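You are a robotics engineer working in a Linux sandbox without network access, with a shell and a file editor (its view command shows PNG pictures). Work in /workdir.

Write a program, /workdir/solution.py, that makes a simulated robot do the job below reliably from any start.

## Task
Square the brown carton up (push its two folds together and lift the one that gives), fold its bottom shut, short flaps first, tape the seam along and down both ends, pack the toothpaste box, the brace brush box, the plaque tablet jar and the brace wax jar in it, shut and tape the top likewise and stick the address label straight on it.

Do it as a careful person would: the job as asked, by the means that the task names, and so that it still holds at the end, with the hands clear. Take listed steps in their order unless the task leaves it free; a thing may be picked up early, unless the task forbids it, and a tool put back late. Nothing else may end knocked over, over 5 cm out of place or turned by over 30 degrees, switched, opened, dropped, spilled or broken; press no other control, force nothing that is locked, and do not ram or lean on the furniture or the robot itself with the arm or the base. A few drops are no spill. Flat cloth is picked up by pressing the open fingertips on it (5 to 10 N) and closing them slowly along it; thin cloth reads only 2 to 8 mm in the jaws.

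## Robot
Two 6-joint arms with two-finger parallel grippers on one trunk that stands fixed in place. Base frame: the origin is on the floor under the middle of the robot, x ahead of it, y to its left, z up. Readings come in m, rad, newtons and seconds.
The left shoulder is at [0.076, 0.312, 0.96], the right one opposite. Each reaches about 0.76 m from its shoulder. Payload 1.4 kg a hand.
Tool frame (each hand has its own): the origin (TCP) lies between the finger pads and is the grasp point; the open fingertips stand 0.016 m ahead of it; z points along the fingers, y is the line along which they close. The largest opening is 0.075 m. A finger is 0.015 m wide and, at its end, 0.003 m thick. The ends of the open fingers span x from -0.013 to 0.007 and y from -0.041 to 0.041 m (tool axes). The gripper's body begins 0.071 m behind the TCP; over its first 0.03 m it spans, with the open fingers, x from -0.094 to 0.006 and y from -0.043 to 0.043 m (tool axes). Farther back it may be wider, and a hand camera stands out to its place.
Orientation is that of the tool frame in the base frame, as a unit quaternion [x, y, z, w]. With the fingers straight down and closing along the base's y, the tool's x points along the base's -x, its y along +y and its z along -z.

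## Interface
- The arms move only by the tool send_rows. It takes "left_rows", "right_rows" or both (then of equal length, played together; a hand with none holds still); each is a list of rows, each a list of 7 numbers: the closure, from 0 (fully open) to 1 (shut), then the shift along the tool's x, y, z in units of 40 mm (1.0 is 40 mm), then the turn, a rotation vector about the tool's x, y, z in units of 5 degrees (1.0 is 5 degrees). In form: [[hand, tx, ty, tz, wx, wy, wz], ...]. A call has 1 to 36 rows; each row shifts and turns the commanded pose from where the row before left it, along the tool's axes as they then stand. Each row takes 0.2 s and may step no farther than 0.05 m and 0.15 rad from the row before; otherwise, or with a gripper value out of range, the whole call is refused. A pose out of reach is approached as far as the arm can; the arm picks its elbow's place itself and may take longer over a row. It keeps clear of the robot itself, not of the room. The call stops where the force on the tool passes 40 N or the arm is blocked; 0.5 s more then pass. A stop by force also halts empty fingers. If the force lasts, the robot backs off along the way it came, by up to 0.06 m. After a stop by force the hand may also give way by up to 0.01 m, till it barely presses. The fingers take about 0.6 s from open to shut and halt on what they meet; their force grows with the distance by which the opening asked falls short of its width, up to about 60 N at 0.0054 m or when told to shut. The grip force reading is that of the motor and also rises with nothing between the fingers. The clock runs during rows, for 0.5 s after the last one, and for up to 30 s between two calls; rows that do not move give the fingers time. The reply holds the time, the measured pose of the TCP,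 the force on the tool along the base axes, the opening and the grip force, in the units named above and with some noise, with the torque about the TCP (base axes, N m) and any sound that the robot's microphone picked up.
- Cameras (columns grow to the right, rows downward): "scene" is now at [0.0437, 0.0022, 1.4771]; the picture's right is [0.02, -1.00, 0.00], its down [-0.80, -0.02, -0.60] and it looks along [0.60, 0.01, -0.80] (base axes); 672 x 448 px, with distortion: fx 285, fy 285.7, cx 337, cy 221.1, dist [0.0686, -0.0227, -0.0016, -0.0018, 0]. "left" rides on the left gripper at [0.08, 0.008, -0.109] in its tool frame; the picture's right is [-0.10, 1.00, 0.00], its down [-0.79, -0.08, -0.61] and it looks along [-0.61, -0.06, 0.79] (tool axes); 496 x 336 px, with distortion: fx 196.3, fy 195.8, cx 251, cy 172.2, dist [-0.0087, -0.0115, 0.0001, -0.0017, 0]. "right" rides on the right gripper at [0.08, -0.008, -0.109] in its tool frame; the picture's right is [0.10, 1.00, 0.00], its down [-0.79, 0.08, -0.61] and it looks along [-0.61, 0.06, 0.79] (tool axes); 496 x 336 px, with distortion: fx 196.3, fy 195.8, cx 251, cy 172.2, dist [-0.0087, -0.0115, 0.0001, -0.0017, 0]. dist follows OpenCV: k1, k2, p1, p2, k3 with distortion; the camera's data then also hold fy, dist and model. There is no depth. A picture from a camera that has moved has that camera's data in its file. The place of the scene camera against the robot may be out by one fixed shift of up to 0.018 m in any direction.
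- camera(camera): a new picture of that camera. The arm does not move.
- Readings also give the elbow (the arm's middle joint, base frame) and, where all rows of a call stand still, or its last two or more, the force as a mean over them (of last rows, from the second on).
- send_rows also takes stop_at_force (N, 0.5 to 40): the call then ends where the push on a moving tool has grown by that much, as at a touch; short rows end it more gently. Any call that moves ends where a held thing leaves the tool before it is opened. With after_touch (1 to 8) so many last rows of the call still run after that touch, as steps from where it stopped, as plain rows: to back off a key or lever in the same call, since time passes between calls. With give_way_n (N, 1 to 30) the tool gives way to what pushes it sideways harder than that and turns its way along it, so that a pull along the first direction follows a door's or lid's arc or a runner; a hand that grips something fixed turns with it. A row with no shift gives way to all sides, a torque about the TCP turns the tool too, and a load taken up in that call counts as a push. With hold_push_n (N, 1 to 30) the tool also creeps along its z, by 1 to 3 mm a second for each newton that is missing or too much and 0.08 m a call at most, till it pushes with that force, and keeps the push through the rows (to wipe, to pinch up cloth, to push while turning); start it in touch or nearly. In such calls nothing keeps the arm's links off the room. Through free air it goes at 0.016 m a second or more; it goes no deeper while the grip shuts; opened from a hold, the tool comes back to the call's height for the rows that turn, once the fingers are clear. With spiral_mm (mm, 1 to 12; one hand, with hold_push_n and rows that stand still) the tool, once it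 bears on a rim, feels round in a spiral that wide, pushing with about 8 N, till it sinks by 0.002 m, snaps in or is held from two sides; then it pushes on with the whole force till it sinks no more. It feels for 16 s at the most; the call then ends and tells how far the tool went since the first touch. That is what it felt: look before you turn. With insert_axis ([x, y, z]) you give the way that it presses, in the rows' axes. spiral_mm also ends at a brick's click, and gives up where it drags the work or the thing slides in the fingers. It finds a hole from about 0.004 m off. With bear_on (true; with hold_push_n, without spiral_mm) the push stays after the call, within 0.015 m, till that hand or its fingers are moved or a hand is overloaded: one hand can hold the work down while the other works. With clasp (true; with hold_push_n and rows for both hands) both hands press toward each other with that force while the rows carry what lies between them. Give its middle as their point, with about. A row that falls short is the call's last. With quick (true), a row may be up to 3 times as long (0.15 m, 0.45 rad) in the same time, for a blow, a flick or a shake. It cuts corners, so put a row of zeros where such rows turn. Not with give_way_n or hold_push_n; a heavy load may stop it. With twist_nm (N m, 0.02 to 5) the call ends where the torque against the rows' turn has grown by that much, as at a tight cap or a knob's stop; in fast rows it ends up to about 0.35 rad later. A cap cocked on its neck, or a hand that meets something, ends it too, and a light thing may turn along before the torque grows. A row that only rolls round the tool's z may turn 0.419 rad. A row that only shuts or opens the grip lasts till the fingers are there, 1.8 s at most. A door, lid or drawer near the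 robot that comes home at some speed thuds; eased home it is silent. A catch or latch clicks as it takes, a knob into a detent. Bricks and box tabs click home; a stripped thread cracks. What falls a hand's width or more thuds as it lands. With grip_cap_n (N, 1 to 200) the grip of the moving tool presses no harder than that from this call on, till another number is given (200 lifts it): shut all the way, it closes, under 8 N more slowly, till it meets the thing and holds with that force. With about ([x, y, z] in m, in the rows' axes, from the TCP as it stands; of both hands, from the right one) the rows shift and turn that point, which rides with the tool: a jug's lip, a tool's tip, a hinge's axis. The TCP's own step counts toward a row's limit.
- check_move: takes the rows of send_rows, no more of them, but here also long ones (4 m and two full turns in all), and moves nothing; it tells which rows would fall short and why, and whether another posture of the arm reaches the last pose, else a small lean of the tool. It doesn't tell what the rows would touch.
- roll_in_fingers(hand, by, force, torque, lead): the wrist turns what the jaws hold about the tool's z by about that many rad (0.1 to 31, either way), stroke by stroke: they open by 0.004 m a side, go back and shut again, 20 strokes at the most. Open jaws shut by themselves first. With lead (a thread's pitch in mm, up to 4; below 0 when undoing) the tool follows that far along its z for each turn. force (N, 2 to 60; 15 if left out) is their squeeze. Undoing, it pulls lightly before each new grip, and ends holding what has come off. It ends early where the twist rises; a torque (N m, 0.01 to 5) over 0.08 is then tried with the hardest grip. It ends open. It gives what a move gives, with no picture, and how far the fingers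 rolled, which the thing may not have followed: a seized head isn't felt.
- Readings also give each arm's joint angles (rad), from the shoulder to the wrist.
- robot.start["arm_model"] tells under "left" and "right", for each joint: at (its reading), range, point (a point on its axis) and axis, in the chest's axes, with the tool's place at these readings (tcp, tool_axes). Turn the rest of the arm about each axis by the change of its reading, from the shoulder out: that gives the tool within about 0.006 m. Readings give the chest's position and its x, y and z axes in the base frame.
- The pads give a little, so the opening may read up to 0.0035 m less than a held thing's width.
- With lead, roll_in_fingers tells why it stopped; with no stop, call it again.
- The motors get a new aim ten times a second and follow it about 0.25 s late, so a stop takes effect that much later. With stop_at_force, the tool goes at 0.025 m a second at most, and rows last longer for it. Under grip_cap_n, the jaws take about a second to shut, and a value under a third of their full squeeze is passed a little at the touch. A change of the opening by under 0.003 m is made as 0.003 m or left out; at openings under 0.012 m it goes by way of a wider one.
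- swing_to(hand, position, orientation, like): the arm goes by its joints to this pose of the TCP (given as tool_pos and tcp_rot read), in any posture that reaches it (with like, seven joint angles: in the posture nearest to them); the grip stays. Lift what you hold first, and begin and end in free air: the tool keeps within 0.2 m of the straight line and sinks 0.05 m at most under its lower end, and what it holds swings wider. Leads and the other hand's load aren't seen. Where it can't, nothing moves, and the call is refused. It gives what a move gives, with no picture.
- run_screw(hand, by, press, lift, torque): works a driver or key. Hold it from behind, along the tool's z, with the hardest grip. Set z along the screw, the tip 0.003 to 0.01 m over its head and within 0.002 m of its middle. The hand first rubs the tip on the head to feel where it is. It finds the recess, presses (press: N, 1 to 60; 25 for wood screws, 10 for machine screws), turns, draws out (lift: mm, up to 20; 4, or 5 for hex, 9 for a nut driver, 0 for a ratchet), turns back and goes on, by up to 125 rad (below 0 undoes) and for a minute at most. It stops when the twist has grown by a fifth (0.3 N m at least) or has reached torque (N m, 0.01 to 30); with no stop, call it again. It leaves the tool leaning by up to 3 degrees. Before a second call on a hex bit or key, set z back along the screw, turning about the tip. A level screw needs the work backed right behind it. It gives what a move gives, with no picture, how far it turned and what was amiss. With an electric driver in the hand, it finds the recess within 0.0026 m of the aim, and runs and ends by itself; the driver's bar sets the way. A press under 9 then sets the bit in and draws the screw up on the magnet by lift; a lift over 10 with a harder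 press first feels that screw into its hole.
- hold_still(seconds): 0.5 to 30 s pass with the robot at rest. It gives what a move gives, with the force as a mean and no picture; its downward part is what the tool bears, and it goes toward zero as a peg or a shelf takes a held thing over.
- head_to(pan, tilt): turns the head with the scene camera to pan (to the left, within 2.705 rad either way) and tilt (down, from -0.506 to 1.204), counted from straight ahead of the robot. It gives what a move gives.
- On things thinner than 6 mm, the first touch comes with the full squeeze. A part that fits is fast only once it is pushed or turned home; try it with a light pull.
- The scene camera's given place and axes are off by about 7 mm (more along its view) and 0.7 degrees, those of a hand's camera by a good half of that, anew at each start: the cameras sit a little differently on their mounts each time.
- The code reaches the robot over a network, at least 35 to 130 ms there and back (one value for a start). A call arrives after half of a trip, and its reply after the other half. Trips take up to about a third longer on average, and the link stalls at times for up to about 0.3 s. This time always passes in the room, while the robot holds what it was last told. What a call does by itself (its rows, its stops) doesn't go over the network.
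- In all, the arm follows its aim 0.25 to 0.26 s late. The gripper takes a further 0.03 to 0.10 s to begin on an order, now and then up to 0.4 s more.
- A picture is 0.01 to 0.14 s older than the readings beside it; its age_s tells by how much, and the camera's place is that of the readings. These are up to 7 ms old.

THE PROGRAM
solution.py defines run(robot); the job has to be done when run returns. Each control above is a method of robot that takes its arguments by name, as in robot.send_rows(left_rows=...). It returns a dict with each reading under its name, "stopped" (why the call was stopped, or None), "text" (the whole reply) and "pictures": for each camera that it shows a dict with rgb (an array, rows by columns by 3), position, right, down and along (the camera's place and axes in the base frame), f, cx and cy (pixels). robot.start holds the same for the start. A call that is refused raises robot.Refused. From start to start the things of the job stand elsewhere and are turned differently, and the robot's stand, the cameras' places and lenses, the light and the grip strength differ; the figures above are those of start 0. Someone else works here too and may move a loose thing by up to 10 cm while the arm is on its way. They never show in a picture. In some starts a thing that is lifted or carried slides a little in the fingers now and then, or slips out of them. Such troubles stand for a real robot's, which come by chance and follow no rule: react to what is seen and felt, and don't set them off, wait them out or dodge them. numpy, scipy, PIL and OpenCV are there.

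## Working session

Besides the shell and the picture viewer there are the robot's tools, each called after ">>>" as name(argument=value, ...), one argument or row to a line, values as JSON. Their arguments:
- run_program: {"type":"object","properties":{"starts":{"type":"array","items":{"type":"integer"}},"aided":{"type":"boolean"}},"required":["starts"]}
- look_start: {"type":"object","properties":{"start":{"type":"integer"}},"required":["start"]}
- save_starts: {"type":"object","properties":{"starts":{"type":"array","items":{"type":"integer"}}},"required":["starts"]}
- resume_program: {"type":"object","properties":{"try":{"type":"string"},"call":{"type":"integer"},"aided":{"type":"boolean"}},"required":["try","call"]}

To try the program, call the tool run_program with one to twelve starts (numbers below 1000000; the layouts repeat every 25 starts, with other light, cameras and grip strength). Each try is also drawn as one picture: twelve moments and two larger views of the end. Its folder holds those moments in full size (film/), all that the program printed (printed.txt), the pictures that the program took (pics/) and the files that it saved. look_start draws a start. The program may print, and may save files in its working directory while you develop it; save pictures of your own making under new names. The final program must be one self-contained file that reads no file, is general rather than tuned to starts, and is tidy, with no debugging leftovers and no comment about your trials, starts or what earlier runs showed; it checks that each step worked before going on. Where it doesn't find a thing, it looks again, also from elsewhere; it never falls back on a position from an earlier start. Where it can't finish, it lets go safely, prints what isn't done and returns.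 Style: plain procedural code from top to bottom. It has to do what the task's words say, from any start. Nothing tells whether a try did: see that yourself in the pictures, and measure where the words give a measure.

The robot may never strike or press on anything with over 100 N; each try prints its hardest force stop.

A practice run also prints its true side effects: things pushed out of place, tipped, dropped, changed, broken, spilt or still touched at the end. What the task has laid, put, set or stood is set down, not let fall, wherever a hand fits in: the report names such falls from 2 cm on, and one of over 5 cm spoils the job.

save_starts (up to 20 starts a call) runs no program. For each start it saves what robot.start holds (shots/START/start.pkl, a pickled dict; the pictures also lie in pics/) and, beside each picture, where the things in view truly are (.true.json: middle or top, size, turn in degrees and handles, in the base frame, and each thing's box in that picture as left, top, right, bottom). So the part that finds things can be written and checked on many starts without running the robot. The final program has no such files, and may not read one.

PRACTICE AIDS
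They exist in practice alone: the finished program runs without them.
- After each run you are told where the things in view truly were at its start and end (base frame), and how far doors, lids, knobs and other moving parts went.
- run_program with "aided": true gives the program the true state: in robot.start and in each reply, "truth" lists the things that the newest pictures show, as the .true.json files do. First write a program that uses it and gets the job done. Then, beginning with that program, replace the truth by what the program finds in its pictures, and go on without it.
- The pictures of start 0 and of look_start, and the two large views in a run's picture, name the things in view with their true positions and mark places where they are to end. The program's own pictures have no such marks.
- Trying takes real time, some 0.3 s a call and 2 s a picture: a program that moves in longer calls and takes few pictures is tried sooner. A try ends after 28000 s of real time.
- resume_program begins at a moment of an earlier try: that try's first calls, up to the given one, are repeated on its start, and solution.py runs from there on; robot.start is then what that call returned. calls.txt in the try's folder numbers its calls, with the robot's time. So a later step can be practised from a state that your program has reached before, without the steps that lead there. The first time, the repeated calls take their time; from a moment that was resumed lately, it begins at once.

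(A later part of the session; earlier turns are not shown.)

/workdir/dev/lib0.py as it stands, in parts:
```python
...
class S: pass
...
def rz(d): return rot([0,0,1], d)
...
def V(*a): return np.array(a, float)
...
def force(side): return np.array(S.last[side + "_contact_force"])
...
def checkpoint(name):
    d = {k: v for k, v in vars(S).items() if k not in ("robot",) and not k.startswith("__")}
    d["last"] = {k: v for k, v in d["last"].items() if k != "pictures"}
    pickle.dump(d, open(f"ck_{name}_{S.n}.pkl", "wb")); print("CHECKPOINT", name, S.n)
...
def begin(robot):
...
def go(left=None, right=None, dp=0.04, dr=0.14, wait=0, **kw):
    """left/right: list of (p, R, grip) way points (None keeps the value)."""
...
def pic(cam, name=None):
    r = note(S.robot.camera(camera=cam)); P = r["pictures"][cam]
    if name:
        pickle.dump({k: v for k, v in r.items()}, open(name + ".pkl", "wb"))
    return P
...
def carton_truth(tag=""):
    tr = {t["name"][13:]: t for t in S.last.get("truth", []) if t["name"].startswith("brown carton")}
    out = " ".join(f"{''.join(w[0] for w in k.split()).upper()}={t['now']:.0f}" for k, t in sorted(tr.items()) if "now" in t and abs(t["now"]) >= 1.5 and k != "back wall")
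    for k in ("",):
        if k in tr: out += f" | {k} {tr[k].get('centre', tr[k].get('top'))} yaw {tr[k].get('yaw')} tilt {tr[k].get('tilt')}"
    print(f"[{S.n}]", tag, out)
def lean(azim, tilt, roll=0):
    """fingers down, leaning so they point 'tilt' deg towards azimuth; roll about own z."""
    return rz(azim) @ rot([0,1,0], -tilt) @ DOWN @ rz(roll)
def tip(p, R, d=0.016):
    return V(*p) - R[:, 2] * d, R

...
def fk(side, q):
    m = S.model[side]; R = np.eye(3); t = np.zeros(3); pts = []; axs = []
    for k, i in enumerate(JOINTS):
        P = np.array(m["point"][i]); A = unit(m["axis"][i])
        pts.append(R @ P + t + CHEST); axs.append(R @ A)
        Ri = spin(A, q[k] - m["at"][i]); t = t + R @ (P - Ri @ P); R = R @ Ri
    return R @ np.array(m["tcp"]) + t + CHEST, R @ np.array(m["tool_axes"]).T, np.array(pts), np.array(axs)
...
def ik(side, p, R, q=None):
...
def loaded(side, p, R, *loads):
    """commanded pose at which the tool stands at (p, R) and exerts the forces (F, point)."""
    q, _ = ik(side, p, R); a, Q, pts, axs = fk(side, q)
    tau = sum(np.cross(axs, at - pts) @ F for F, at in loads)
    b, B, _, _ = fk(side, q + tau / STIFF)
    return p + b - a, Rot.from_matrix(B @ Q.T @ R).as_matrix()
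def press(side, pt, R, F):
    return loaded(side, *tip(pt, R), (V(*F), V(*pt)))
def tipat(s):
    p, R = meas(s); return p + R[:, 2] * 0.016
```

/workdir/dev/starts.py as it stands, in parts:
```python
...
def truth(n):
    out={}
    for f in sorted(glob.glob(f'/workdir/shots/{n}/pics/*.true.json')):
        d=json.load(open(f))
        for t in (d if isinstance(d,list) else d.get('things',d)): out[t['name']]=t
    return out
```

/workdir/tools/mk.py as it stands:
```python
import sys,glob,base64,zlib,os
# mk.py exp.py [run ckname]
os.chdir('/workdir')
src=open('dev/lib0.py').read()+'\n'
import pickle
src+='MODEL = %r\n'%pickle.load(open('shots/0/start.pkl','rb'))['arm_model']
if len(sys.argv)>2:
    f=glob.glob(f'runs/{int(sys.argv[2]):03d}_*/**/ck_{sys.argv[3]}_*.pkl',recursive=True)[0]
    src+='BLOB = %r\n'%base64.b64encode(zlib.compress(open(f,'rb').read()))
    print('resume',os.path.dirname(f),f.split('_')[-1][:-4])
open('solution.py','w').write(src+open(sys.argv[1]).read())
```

```bash
cd /workdir && cp runs/020_start1/probe.pkl dev/probe1.pkl && python3 - <<'E'
exec(open('/workdir/dev/lib0.py').read())
import re
S.model=pickle.load(open('/workdir/shots/0/start.pkl','rb'))['arm_model']
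np.set_printoptions(precision=3,suppress=True,linewidth=200)
res=pickle.load(open('dev/probe1.pkl','rb'))
print(res[22][2][:700]); print(res[22][3].keys())
for side,path,t,d in res:
    m=re.findall(r'row (\d+): ([^;]*);',t)
    R=path[0][1]; ln=round(np.degrees(np.arccos(-R[2,2])))
    if not m: print(ln,path[1][0],t[:80]); continue
    mb=[x for x in m if 'body' in x[1]]
    if mb and mb[0]==m[0]:
        k=int(m[0][0])-1; p=path[k][0]; q,e=ik(side,p,R); a,Q,pts,ax=fk(side,q)
        print(ln,int(abs(R[1,0])>.5),'tip',p+R[:,2]*.016,'J4',pts[3],'J5',pts[4],'elb',pts[2])
E
```

```text
right hand would fall short: row 20, 21, 22, 23, 24, 25, 26, 27 (row 20: the arm would meet the robot's body; short by 0.018 m and 0.0 rad; no clear posture reaches the last pose from here)
dict_keys(['stopped', 'right hand would fall short', 'truth', 'pictures'])
20 0 tip [ 0.19 -0.45  0.75] J4 [ 0.16  -0.437  1.009] J5 [ 0.192 -0.481  0.945] elb [ 0.082 -0.33   1.223]
20 [ 0.485 -0.45   0.915] every row is in reach
40 0 tip [ 0.215 -0.45   0.75 ] J4 [ 0.121 -0.427  0.988] J5 [ 0.147 -0.483  0.931] elb [ 0.081 -0.344  1.222]
40 [ 0.52  -0.45   0.912] every row is in reach
60 0 tip [ 0.3  -0.45  0.75] J4 [ 0.134 -0.407  0.932] J5 [ 0.18  -0.473  0.907] elb [ 0.153 -0.434  1.182]
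60 1 tip [ 0.405 -0.45   0.75 ] J4 [ 0.193 -0.376  0.882] J5 [ 0.266 -0.417  0.874] elb [ 0.258 -0.412  1.123]
60 [ 0.556 -0.45   0.908] every row is in reach
0 0 tip [ 0.195 -0.3    0.75 ] J4 [ 0.239 -0.3    1.006] J5 [ 0.278 -0.3    0.932] elb [ 0.109 -0.3    1.222]
0 1 tip [ 0.21 -0.3   0.75] J4 [ 0.21  -0.256  1.006] J5 [ 0.248 -0.245  0.932] elb [ 0.087 -0.292  1.224]
0 0 tip [ 0.18 -0.3   0.9 ] J4 [ 0.224 -0.3    1.156] J5 [ 0.263 -0.3    1.082] elb [-0.024 -0.3    1.203]
0 1 tip [ 0.18 -0.3   0.9 ] J4 [ 0.18  -0.256  1.156] J5 [ 0.217 -0.243  1.082] elb [-0.056 -0.342  1.182]
20 0 tip [ 0.295 -0.3    0.75 ] J4 [ 0.249 -0.3    1.006] J5 [ 0.311 -0.3    0.95 ] elb [ 0.117 -0.3    1.221]
20 1 tip [ 0.235 -0.3    0.75 ] J4 [ 0.152 -0.264  0.992] J5 [ 0.209 -0.242  0.935] elb [ 0.057 -0.301  1.223]
20 0 tip [ 0.25 -0.3   0.9 ] J4 [ 0.204 -0.3    1.156] J5 [ 0.266 -0.3    1.1  ] elb [-0.046 -0.3    1.192]
20 1 tip [ 0.205 -0.3    0.9  ] J4 [ 0.123 -0.267  1.142] J5 [ 0.176 -0.238  1.083] elb [-0.1   -0.385  1.131]
40 0 tip [ 0.32 -0.3   0.75] J4 [ 0.189 -0.3    0.975] J5 [ 0.267 -0.3    0.943] elb [ 0.128 -0.3    1.219]
40 0 tip [ 0.29 -0.3   0.9 ] J4 [ 0.159 -0.3    1.125] J5 [ 0.237 -0.3    1.093] elb [-0.091 -0.3    1.161]
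40 1 tip [ 0.215 -0.3    0.9  ] J4 [ 0.075 -0.283  1.105] J5 [ 0.12  -0.23   1.059] elb [-0.087 -0.471  1.057]
60 0 tip [ 0.27 -0.3   0.9 ] J4 [ 0.07  -0.3    1.066] J5 [ 0.154 -0.3    1.063] elb [-0.178 -0.3    1.017]
0 1 tip [ 0.21 -0.15  0.75] J4 [ 0.21  -0.106  1.006] J5 [ 0.234 -0.075  0.932] elb [ 0.12  -0.222  1.212]
0 [ 0.45  -0.15   0.916] every row is in reach
20 0 tip [ 0.295 -0.15   0.75 ] J4 [ 0.257 -0.162  1.007] J5 [ 0.305 -0.128  0.948] elb [ 0.137 -0.246  1.213]
20 1 tip [ 0.235 -0.15   0.75 ] J4 [ 0.166 -0.118  0.994] J5 [ 0.192 -0.072  0.928] elb [ 0.105 -0.223  1.215]
20 [ 0.485 -0.15   0.915] every row is in reach
20 [ 0.485 -0.15   0.915] every row is in reach
40 0 tip [ 0.32 -0.15  0.75] J4 [ 0.206 -0.176  0.98 ] J5 [ 0.262 -0.128  0.939] elb [ 0.132 -0.239  1.213]
40 1 tip [ 0.275 -0.15   0.75 ] J4 [ 0.146 -0.129  0.959] J5 [ 0.174 -0.073  0.904] elb [ 0.116 -0.189  1.202]
40 [ 0.52  -0.15   0.912] every row is in reach
40 1 tip [ 0.17 -0.15  0.9 ] J4 [ 0.053 -0.104  1.114] J5 [ 0.051 -0.067  1.038] elb [ 0.061 -0.333  1.219]
60 0 tip [ 0.315 -0.15   0.75 ] J4 [ 0.145 -0.192  0.93 ] J5 [ 0.196 -0.129  0.908] elb [ 0.163 -0.17   1.18 ]
60 1 tip [ 0.39 -0.15  0.75] J4 [ 0.195 -0.148  0.89 ] J5 [ 0.249 -0.087  0.871] elb [ 0.2   -0.142  1.142]
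60 [ 0.556 -0.15   0.908] every row is in reach
60 1 tip [ 0.21 -0.15  0.9 ] J4 [ 0.052 -0.101  1.065] J5 [ 0.05  -0.067  0.988] elb [ 0.06  -0.297  1.223]
20 1 tip [0.235 0.    0.75 ] J4 [0.17  0.036 0.995] J5 [0.185 0.081 0.926] elb [ 0.115 -0.133  1.173]
20 [0.485 0.    0.915] every row is in reach
40 0 tip [0.32 0.   0.75] J4 [ 0.222 -0.025  0.986] J5 [0.255 0.031 0.933] elb [ 0.142 -0.161  1.183]
40 1 tip [0.275 0.    0.75 ] J4 [0.153 0.028 0.962] J5 [0.168 0.081 0.898] elb [ 0.112 -0.118  1.163]
40 [0.52  0.    0.912] every row is in reach
40 [0.52  0.    0.912] every row is in reach
60 0 tip [0.315 0.    0.75 ] J4 [ 0.164 -0.037  0.942] J5 [0.191 0.031 0.901] elb [ 0.126 -0.134  1.171]
60 1 tip [0.345 0.    0.75 ] J4 [0.174 0.008 0.905] J5 [0.199 0.076 0.861] elb [ 0.136 -0.094  1.132]
60 [0.556 0.    0.908] every row is in reach
60 [0.556 0.    0.908] every row is in reach
85 0 tip [0.41 0.   0.75] J4 [ 0.196 -0.063  0.823] J5 [0.236 0.007 0.845] elb [ 0.188 -0.076  1.074]
85 1 tip [0.41 0.   0.75] J4 [ 0.196 -0.021  0.78 ] J5 [0.232 0.051 0.805] elb [ 0.181 -0.053  1.03 ]
85 0 tip [0.305 0.    0.9  ] J4 [ 0.112 -0.067  0.987] J5 [0.13  0.014 0.996] elb [ 0.085 -0.189  1.207]
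85 1 tip [0.245 0.    0.9  ] J4 [0.063 0.036 0.989] J5 [0.064 0.083 0.92 ] elb [ 0.062 -0.131  1.178]
60 0 tip [0.315 0.1   0.75 ] J4 [0.17  0.069 0.946] J5 [0.189 0.134 0.897] elb [ 0.122 -0.091  1.135]
60 1 tip [0.345 0.1   0.75 ] J4 [0.178 0.113 0.908] J5 [0.197 0.178 0.858] elb [ 0.129 -0.058  1.087]
60 [0.556 0.1   0.908] every row is in reach
60 1 tip [0.195 0.1   0.9  ] J4 [0.037 0.151 1.065] J5 [0.035 0.183 0.988] elb [ 0.049 -0.089  1.142]
85 0 tip [0.41 0.1  0.75] J4 [0.204 0.034 0.826] J5 [0.236 0.108 0.848] elb [ 0.165 -0.056  1.058]
85 0 tip [0.32 0.1  0.9 ] J4 [0.129 0.034 0.989] J5 [0.145 0.115 0.996] elb [ 0.094 -0.132  1.176]
85 1 tip [0.245 0.1   0.9  ] J4 [0.063 0.138 0.99 ] J5 [0.064 0.183 0.919] elb [ 0.062 -0.075  1.126]
```

```bash
cd /workdir
cat > dev/e1.py <<'E'
def run(robot):
    begin(robot); S.log=[]
    t = S.truth["brown carton"]; c = V(*t["centre"]); c[2]=0.74; G = rz(t["yaw"]+90)
    W = lambda *v: c + G @ V(*v)
    loc=lambda s: G.T@(tipat(s)-c)
    RL = G@lean(-80,35,-90); yf=-0.11
    go(left=[tip(W(0.03,-0.0,0.2),RL)+(1,),tip(W(0.03,-0.0,0.035),RL)])
    go(left=press("left",W(0.03,-0.0,0.012),RL,(0,0,-15)),dp=0.005)
    for name,R0,g,hs in (("y0",lean(0,0,-90),1,(0.001,0.005)),("y15",lean(0,15,-90),1,(0.001,0.005)),("y30",lean(0,30,-90),1,(0.001,0.004)),("pad10",lean(0,12,-90),0,(0.001,0.005))):
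        RR=G@R0; off=R0[:,1]*(0 if g else -0.0375)
        P=lambda x,z: W(*(V(x,yf,z)+off)); here=lambda: loc("right")-off
        go(right=tip(P(-0.14,0.08),RR)+(g,)); go(right=tip(P(-0.14,0.03),RR),dp=0.02); go(right=tip(P(-0.14,-0.008),RR),dp=0.005); z0=here()[2]
        for h in hs:
            z=z0+h
            for k in range(2):
                go(right=tip(P(-0.14,z),RR),dp=0.01); z+=(z0+h-here()[2])*0.7
            go(right=press("right",P(-0.123,z),RR,G@V(4,0,0)),dp=0.005); a=here()*1000; F=force("right")
            go(right=press("right",P(-0.121,z+0.016),RR,G@V(4,0,0)),dp=0.004); b=here()*1000; pic("scene")
            T=S.truth
            print(f"{name} z0={z0*1000:.1f} h={h} a={np.round(a[[0,2]],1)} F={F} b={np.round(b[[0,2]],1)}",[T.get(f"brown carton {k} bottom flap",{}).get("now") for k in ("back","right","front")])
            go(right=tip(P(-0.145,0.025),RR),dp=0.02)
E
python3 tools/mk.py dev/e1.py
```

```text
(no output)
```

>>> run_program(
  starts=[1],
  aided=true,
)

```text
start 1: the program ran to its end; ended at 89 s after 62 calls; force stops 0; side effects: pk carton left is still touched; picture: runs/021_start1/film.png
truly, at the start (base frame, m): brown carton middle [0.454, 0.01, 0.742], turned -90.0 degrees; toothpaste box middle [0.559, 0.249, 0.759], turned -91.0 degrees; brown carton inside top [0.409, 0.01, 0.813], turned -90.0 degrees; brace brush box middle [0.476, 0.251, 0.755], turned -91.0 degrees; plaque tablet jar middle [0.382, 0.292, 0.764], turned -91.0 degrees; brace wax jar middle [0.381, 0.214, 0.76], turned -91.0 degrees; address label middle [0.452, -0.475, 0.815], turned -99.0 degrees; folded teal t-shirt middle [0.444, 0.482, 0.792], turned -90.0 degrees; folded teal t-shirt middle [0.445, 0.483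, 0.771], turned -89.0 degrees; label feeder middle [0.483, -0.479, 0.777], turned -99.0 degrees; folded teal t-shirt middle [0.449, 0.476, 0.75], turned -91.0 degrees; red tape gun middle [0.463, -0.299, 0.769], turned 2.0 degrees; brown carton back bottom flap middle [0.368, -0.13, 0.751], turned to 0.0 degrees (shut 90.0, open 0.0); white goods tray middle [0.461, 0.251, 0.745], turned -91.0 degrees; brown carton back wall middle [0.454, -0.13, 0.751], turned to 178.0 degrees (shut 90.0, open 0.0)
truly, at the end (base frame, m): brown carton middle [0.459, 0.007, 0.742], turned -87.0 degrees; toothpaste box middle [0.559, 0.249, 0.759], turned -91.0 degrees; brown carton inside top [0.415, 0.005, 0.813], turned -87.0 degrees; brace brush box middle [0.476, 0.251, 0.755], turned -91.0 degrees; plaque tablet jar middle [0.382, 0.292, 0.764], turned -91.0 degrees; brace wax jar middle [0.381, 0.214, 0.76], turned -91.0 degrees; brown carton left wall middle [0.458, 0.037, 0.748], turned to 2.0 degrees (shut 90.0, open 0.0); brown carton back bottom flap middle [0.38, -0.137, 0.751], turned to -0.9 degrees (shut 90.0, open 0.0); brown carton left top flap middle [0.54, 0.041, 0.748], turned to 0.0 degrees (shut 90.0, open 0.0); brown carton front top flap middle [0.546, 0.011, 0.742], turned to 0.0 degrees (shut 90.0, open 0.0); brown carton left bottom flap middle [0.376, 0.033, 0.748], turned to 0.0 degrees (shut 90.0, open 0.0); brown carton front bottom flap middle [0.373, 0.003, 0.742], turned to 0.0 degrees (shut 90.0, open 0.0); brown carton back wall middle [0.467, -0.133, 0.751], turned to 178.0 degrees (shut 90.0, open 0.0); brown carton back top flap middle [0.553, -0.128, 0.751], turned to 0.0 degrees (shut 90.0, open 0.0); white goods tray middle [0.461, 0.251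, 0.745], turned -91.0 degrees; red tape gun middle [0.463, -0.299, 0.769], turned 2.0 degrees
truly, parts that move: brown carton back bottom flap turns from 90 (shut) to 0 (open) degrees: 0 at the start, -6.9 to 0.5 on the way, -0.9 at the end; brown carton back wall turns from 90 (shut) to 0 (open) degrees: 178 at the start, 178 to 178 on the way, 178 at the end; brown carton left wall turns from 90 (shut) to 0 (open) degrees: 2 at the start, 2 to 2 on the way, 2 at the end; brown carton left top flap turns from 90 (shut) to 0 (open) degrees: 0 at the start, 0 to 0 on the way, 0 at the end; brown carton front top flap turns from 90 (shut) to 0 (open) degrees: 0 at the start, 0 to 0 on the way, 0 at the end; brown carton left bottom flap turns from 90 (shut) to 0 (open) degrees: 0 at the start, 0 to 0 on the way, 0 at the end; brown carton front bottom flap turns from 90 (shut) to 0 (open) degrees: 0 at the start, 0 to 0 on the way, 0 at the end; brown carton back top flap turns from 90 (shut) to 0 (open) degrees: 0 at the start, 0 to 0 on the way, 0 at the end
y0 z0=0.9 h=0.001 a=[-121.5    3.4] F=[-3.6 -0.5 -1. ] b=[-119.2   12.2] [-5.1, -0.1, 0.0]
y0 z0=0.9 h=0.005 a=[-118.6    7.5] F=[-3.3  0.3 -0.9] b=[-114.6   18.7] [-4.6, -0.1, 0.0]
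y15 z0=3.2 h=0.001 a=[-115.     8.9] F=[-2.7 -0.7  1.2] b=[-114.2   17.8] [-5.7, -0.1, 0.0]
y15 z0=3.2 h=0.005 a=[-114.4   11.3] F=[-4.  -1.1  1.8] b=[-103.3   30.5] [-1.0, -0.1, 0.0]
y30 z0=5.4 h=0.001 a=[-115.9   12.8] F=[-2.4 -0.7 -0.2] b=[-115.8   22.9] [-6.9, -0.1, 0.0]
y30 z0=5.4 h=0.004 a=[-116.2   15. ] F=[-2.6 -1.2 -0.6] b=[-107.2   32. ] [-0.1, -0.1, 0.0]
pad10 z0=2.1 h=0.001 a=[-110.9    8.7] F=[-1.9 -0.9 -0.2] b=[-111.2   18.6] [-4.7, -0.1, 0.0]
pad10 z0=2.1 h=0.005 a=[-110.8   12.3] F=[-1.5  1.4 -0.4] b=[-103.4   25.7] [-0.9, -0.1, 0.0]
```

```bash
cd /workdir
cat > dev/e1.py <<'E'
def run(robot):
    begin(robot); S.log=[]
    t = S.truth["brown carton"]; c = V(*t["centre"]); c[2]=0.74; G = rz(t["yaw"]+90)
    W = lambda *v: c + G @ V(*v)
    loc=lambda s: G.T@(tipat(s)-c)
    mm=lambda s: np.round(loc(s)*1000).astype(int)
    def tr(tag): pic("scene"); carton_truth(f"{tag} L{mm('left')} R{mm('right')} {np.round(force('left'))}{np.round(force('right'))}")
    RL = G@lean(-80,40,-90); RR = G@lean(0,5,-90); yf=-0.125
    go(left=[tip(W(0.035,-0.02,0.2),RL)+(1,),tip(W(0.035,-0.02,0.035),RL)], right=[tip(W(-0.14,yf,0.2),RR)+(1,),tip(W(-0.14,yf,0.03),RR)])
    go(left=press("left",W(0.035,-0.02,0.012),RL,(0,0,-18)), right=tip(W(-0.14,yf,-0.006),RR),dp=0.005)
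    z=loc("right")[2]-0.001
    def flap(ph,F,below):
        a=np.radians(ph); u=V(-np.cos(a),0,np.sin(a))
        return press("right",W(*(V(-0.0505-0.004,yf,z)+0.07*u-V(0,0,below))),RR,G@(-u*F))
    go(right=flap(0,5,0),dp=0.005); tr("touch")
    go(right=[flap(10,5,0),flap(20,4,0),flap(35,3,0)],dp=0.006); tr("35")
    go(right=[flap(50,2,0.003),flap(70,1,0.01),flap(90,0,0.018),flap(102,0,0.02)],dp=0.008); tr("102")
    go(right=[tip(W(-0.10,yf,0.06),RR),tip(W(-0.10,yf,0.12),RR)],dp=0.03); tr("rest")
    checkpoint("a")
    RR=G@lean(0,0,-90); yg=-0.14; xg=-0.052
    go(right=[tip(W(-0.06,yg,0.12),RR)+(0,),tip(W(-0.06,yg,0.05),RR),tip(W(xg,yg,0.035),RR)],dp=0.02)
    go(right=(None,None,1),wait=5,grip_cap_n=25); tr("grip")
    RL = G@lean(-90,28,-90); x=-0.035
    go(left=[tip(W(0.035,-0.0,0.06),S.cmd["left"][1]),tip(W(x,0.115,0.06),RL),tip(W(x,0.115,0.025),RL)],dp=0.03)
    go(left=press("left",W(x,0.115,0.003),RL,(0,0,-15)),dp=0.005)
    def arc(th,F,N=0,dy=0.012):
        a=np.radians(th); d=V(0,dy+0.14*(1-np.cos(a)),0.14*np.sin(a)-0.005)
        return loaded("right",*tip(W(*(V(xg,yg,0.035)+d)),RR),(G@V(0,F,-N),W(xg,yg,0.02)+G@d))
    go(right=[arc(2,3),arc(10,6),arc(20,6)],dp=0.006); tr("20")
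    go(right=[arc(a,f) for a,f in ((32,4),(45,3),(58,2.5),(70,2))]+[arc(82,2,6)],dp=0.012); tr("82")
    go(left=[tip(W(x,0.125,0.03),RL),tip(W(x,0.25,0.15),RL)],dp=0.02); tr("off")
    checkpoint("b")
    go(right=[arc(a,2,6) for a in (95,105,115)],dp=0.012); tr("115")
    go(right=[arc(a,0,2) for a in (105,90)],dp=0.012); tr("90")
    go(right=(None,None,0.6),wait=3); tr("open")
E
python3 tools/mk.py dev/e1.py
```

```text
(no output)
```

>>> run_program(
  starts=[1],
  aided=true,
)

```text
start 1: the program ran to its end; ended at 50 s after 27 calls; force stops 0; side effects: none; picture: runs/022_start1/film.png
truly, at the start (base frame, m): brown carton middle [0.454, 0.01, 0.742], turned -90.0 degrees; toothpaste box middle [0.559, 0.249, 0.759], turned -91.0 degrees; brown carton inside top [0.409, 0.01, 0.813], turned -90.0 degrees; brace brush box middle [0.476, 0.251, 0.755], turned -91.0 degrees; plaque tablet jar middle [0.382, 0.292, 0.764], turned -91.0 degrees; brace wax jar middle [0.381, 0.214, 0.76], turned -91.0 degrees; address label middle [0.452, -0.475, 0.815], turned -99.0 degrees; folded teal t-shirt middle [0.444, 0.482, 0.792], turned -90.0 degrees; folded teal t-shirt middle [0.445, 0.483, 0.771], turned -89.0 degrees; label feeder middle [0.483, -0.479, 0.777], turned -99.0 degrees; folded teal t-shirt middle [0.449, 0.476, 0.75], turned -91.0 degrees; red tape gun middle [0.463, -0.299, 0.769], turned 2.0 degrees; brown carton back bottom flap middle [0.368, -0.13, 0.751], turned to 0.0 degrees (shut 90.0, open 0.0); white goods tray middle [0.461, 0.251, 0.745], turned -91.0 degrees; brown carton back wall middle [0.454, -0.13, 0.751], turned to 178.0 degrees (shut 90.0, open 0.0)
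truly, at the end (base frame, m): brown carton middle [0.448, 0.019, 0.742], turned -86.0 degrees; toothpaste box middle [0.559, 0.249, 0.759], turned -91.0 degrees; brown carton inside top [0.403, 0.016, 0.813], turned -86.0 degrees; brace brush box middle [0.476, 0.251, 0.755], turned -91.0 degrees; plaque tablet jar middle [0.382, 0.292, 0.764], turned -91.0 degrees; brace wax jar middle [0.381, 0.214, 0.76], turned -91.0 degrees; address label middle [0.452, -0.475, 0.815], turned -99.0 degrees; brown carton left wall middle [0.446, 0.049, 0.748], turned to 2.0 degrees (shut 90.0, open 0.0); white goods tray middle [0.461, 0.251, 0.745], turned -91.0 degrees; brown carton left bottom flap middle [0.363, 0.043, 0.748], turned to 0.0 degrees (shut 90.0, open 0.0); brown carton front bottom flap middle [0.361, 0.013, 0.742], turned to 0.0 degrees (shut 90.0, open 0.0); brown carton left top flap middle [0.528, 0.054, 0.748], turned to -0.1 degrees (shut 90.0, open 0.0); brown carton front top flap middle [0.534, 0.024, 0.742], turned to 0.4 degrees (shut 90.0, open 0.0); brown carton back wall middle [0.457, -0.121, 0.751], turned to 178.0 degrees (shut 90.0, open 0.0); brown carton back bottom flap middle [0.37, -0.126, 0.751], turned to -0.5 degrees (shut 90.0, open 0.0); brown carton back top flap middle [0.543, -0.115, 0.751], turned to 0.0 degrees (shut 90.0, open 0.0)
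truly, parts that move: brown carton back bottom flap turns from 90 (shut) to 0 (open) degrees: 0 at the start, -0.5 to 0.2 on the way, -0.5 at the end; brown carton back wall turns from 90 (shut) to 0 (open) degrees: 178 at the start, 178 to 178 on the way, 178 at the end; brown carton left wall turns from 90 (shut) to 0 (open) degrees: 2 at the start, 2 to 2 on the way, 2 at the end; brown carton front top flap turns from 90 (shut) to 0 (open) degrees: 0 at the start, 0 to 0.4 on the way, 0.4 at the end; brown carton left top flap turns from 90 (shut) to 0 (open) degrees: 0 at the start, -0.1 to 0 on the way, -0.1 at the end; brown carton left bottom flap turns from 90 (shut) to 0 (open) degrees: 0 at the start, 0 to 0 on the way, 0 at the end; brown carton front bottom flap turns from 90 (shut) to 0 (open) degrees: 0 at the start, 0 to 0 on the way, 0 at the end; brown carton back top flap turns from 90 (shut) to 0 (open) degrees: 0 at the start, 0 to 0 on the way, 0 at the end
[4] touch L[ 29 -14  16] R[-122 -126    3] [-2.  1. 21.][-4. -1. -1.] LW=2 |  [0.455, 0.009, 0.742] yaw -89.0 tilt 0
[6] 35 L[ 29 -15  16] R[-100 -119   40] [-0.  1. 21.][1. 0. 0.] LW=2 |  [0.455, 0.009, 0.742] yaw -89.0 tilt 0
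[8] 102 L[ 29 -15  16] R[ -39 -125   51] [-0.  1. 21.][-2. -1.  0.] LW=2 |  [0.455, 0.009, 0.742] yaw -89.0 tilt 0
[10] rest L[ 29 -15  16] R[-100 -127  118] [-1.  0. 22.][-0. -0. -1.] LW=2 |  [0.455, 0.009, 0.742] yaw -89.0 tilt 0
CHECKPOINT a 10
[13] grip L[ 29 -15  16] R[ -51 -140   37] [-0.  2. 21.][-1. -1.  0.] LW=2 |  [0.455, 0.009, 0.742] yaw -89.0 tilt 0
[17] 20 L[-41 124   1] R[-42 -81  78] [-2.  1. 16.][-2. -2. -1.] LW=2 |  [0.448, 0.019, 0.742] yaw -86.0 tilt 0
[19] 82 L[-41 124   1] R[-47  13 150] [ 0.  0. 15.][-3. -2. -1.] LW=2 |  [0.448, 0.019, 0.742] yaw -86.0 tilt 0
[21] off L[-37 250 148] R[-46  13 151] [-2. -0. -1.][-2. -1.  0.] LW=2 |  [0.448, 0.019, 0.742] yaw -86.0 tilt 0
CHECKPOINT b 21
   TXT: right hand out of reach, approached as far as the arm can: row 1 (row 1: joint 4 at its end (1 is at the shoulder); short by 0.008 m and 0.0 rad)
[23] 115 L[-37 250 148] R[-45  17 150] [-1. -1. -0.][-1. -2. -0.] LW=2 |  [0.448, 0.019, 0.742] yaw -86.0 tilt 0
   TXT: right hand out of reach, approached as far as the arm can: row 1 (row 1: joint 4 at its end (1 is at the shoulder); short by 0.01 m and 0.035 rad)
[25] 90 L[-37 250 148] R[-46  18 150] [-0. -0. -0.][-1. -1. -1.] LW=2 |  [0.448, 0.019, 0.742] yaw -86.0 tilt 0
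[27] open L[-37 250 148] R[-46  18 151] [ 0.  0. -1.][ 0. -1. -1.] LW=2 |  [0.448, 0.019, 0.742] yaw -86.0 tilt 0
```

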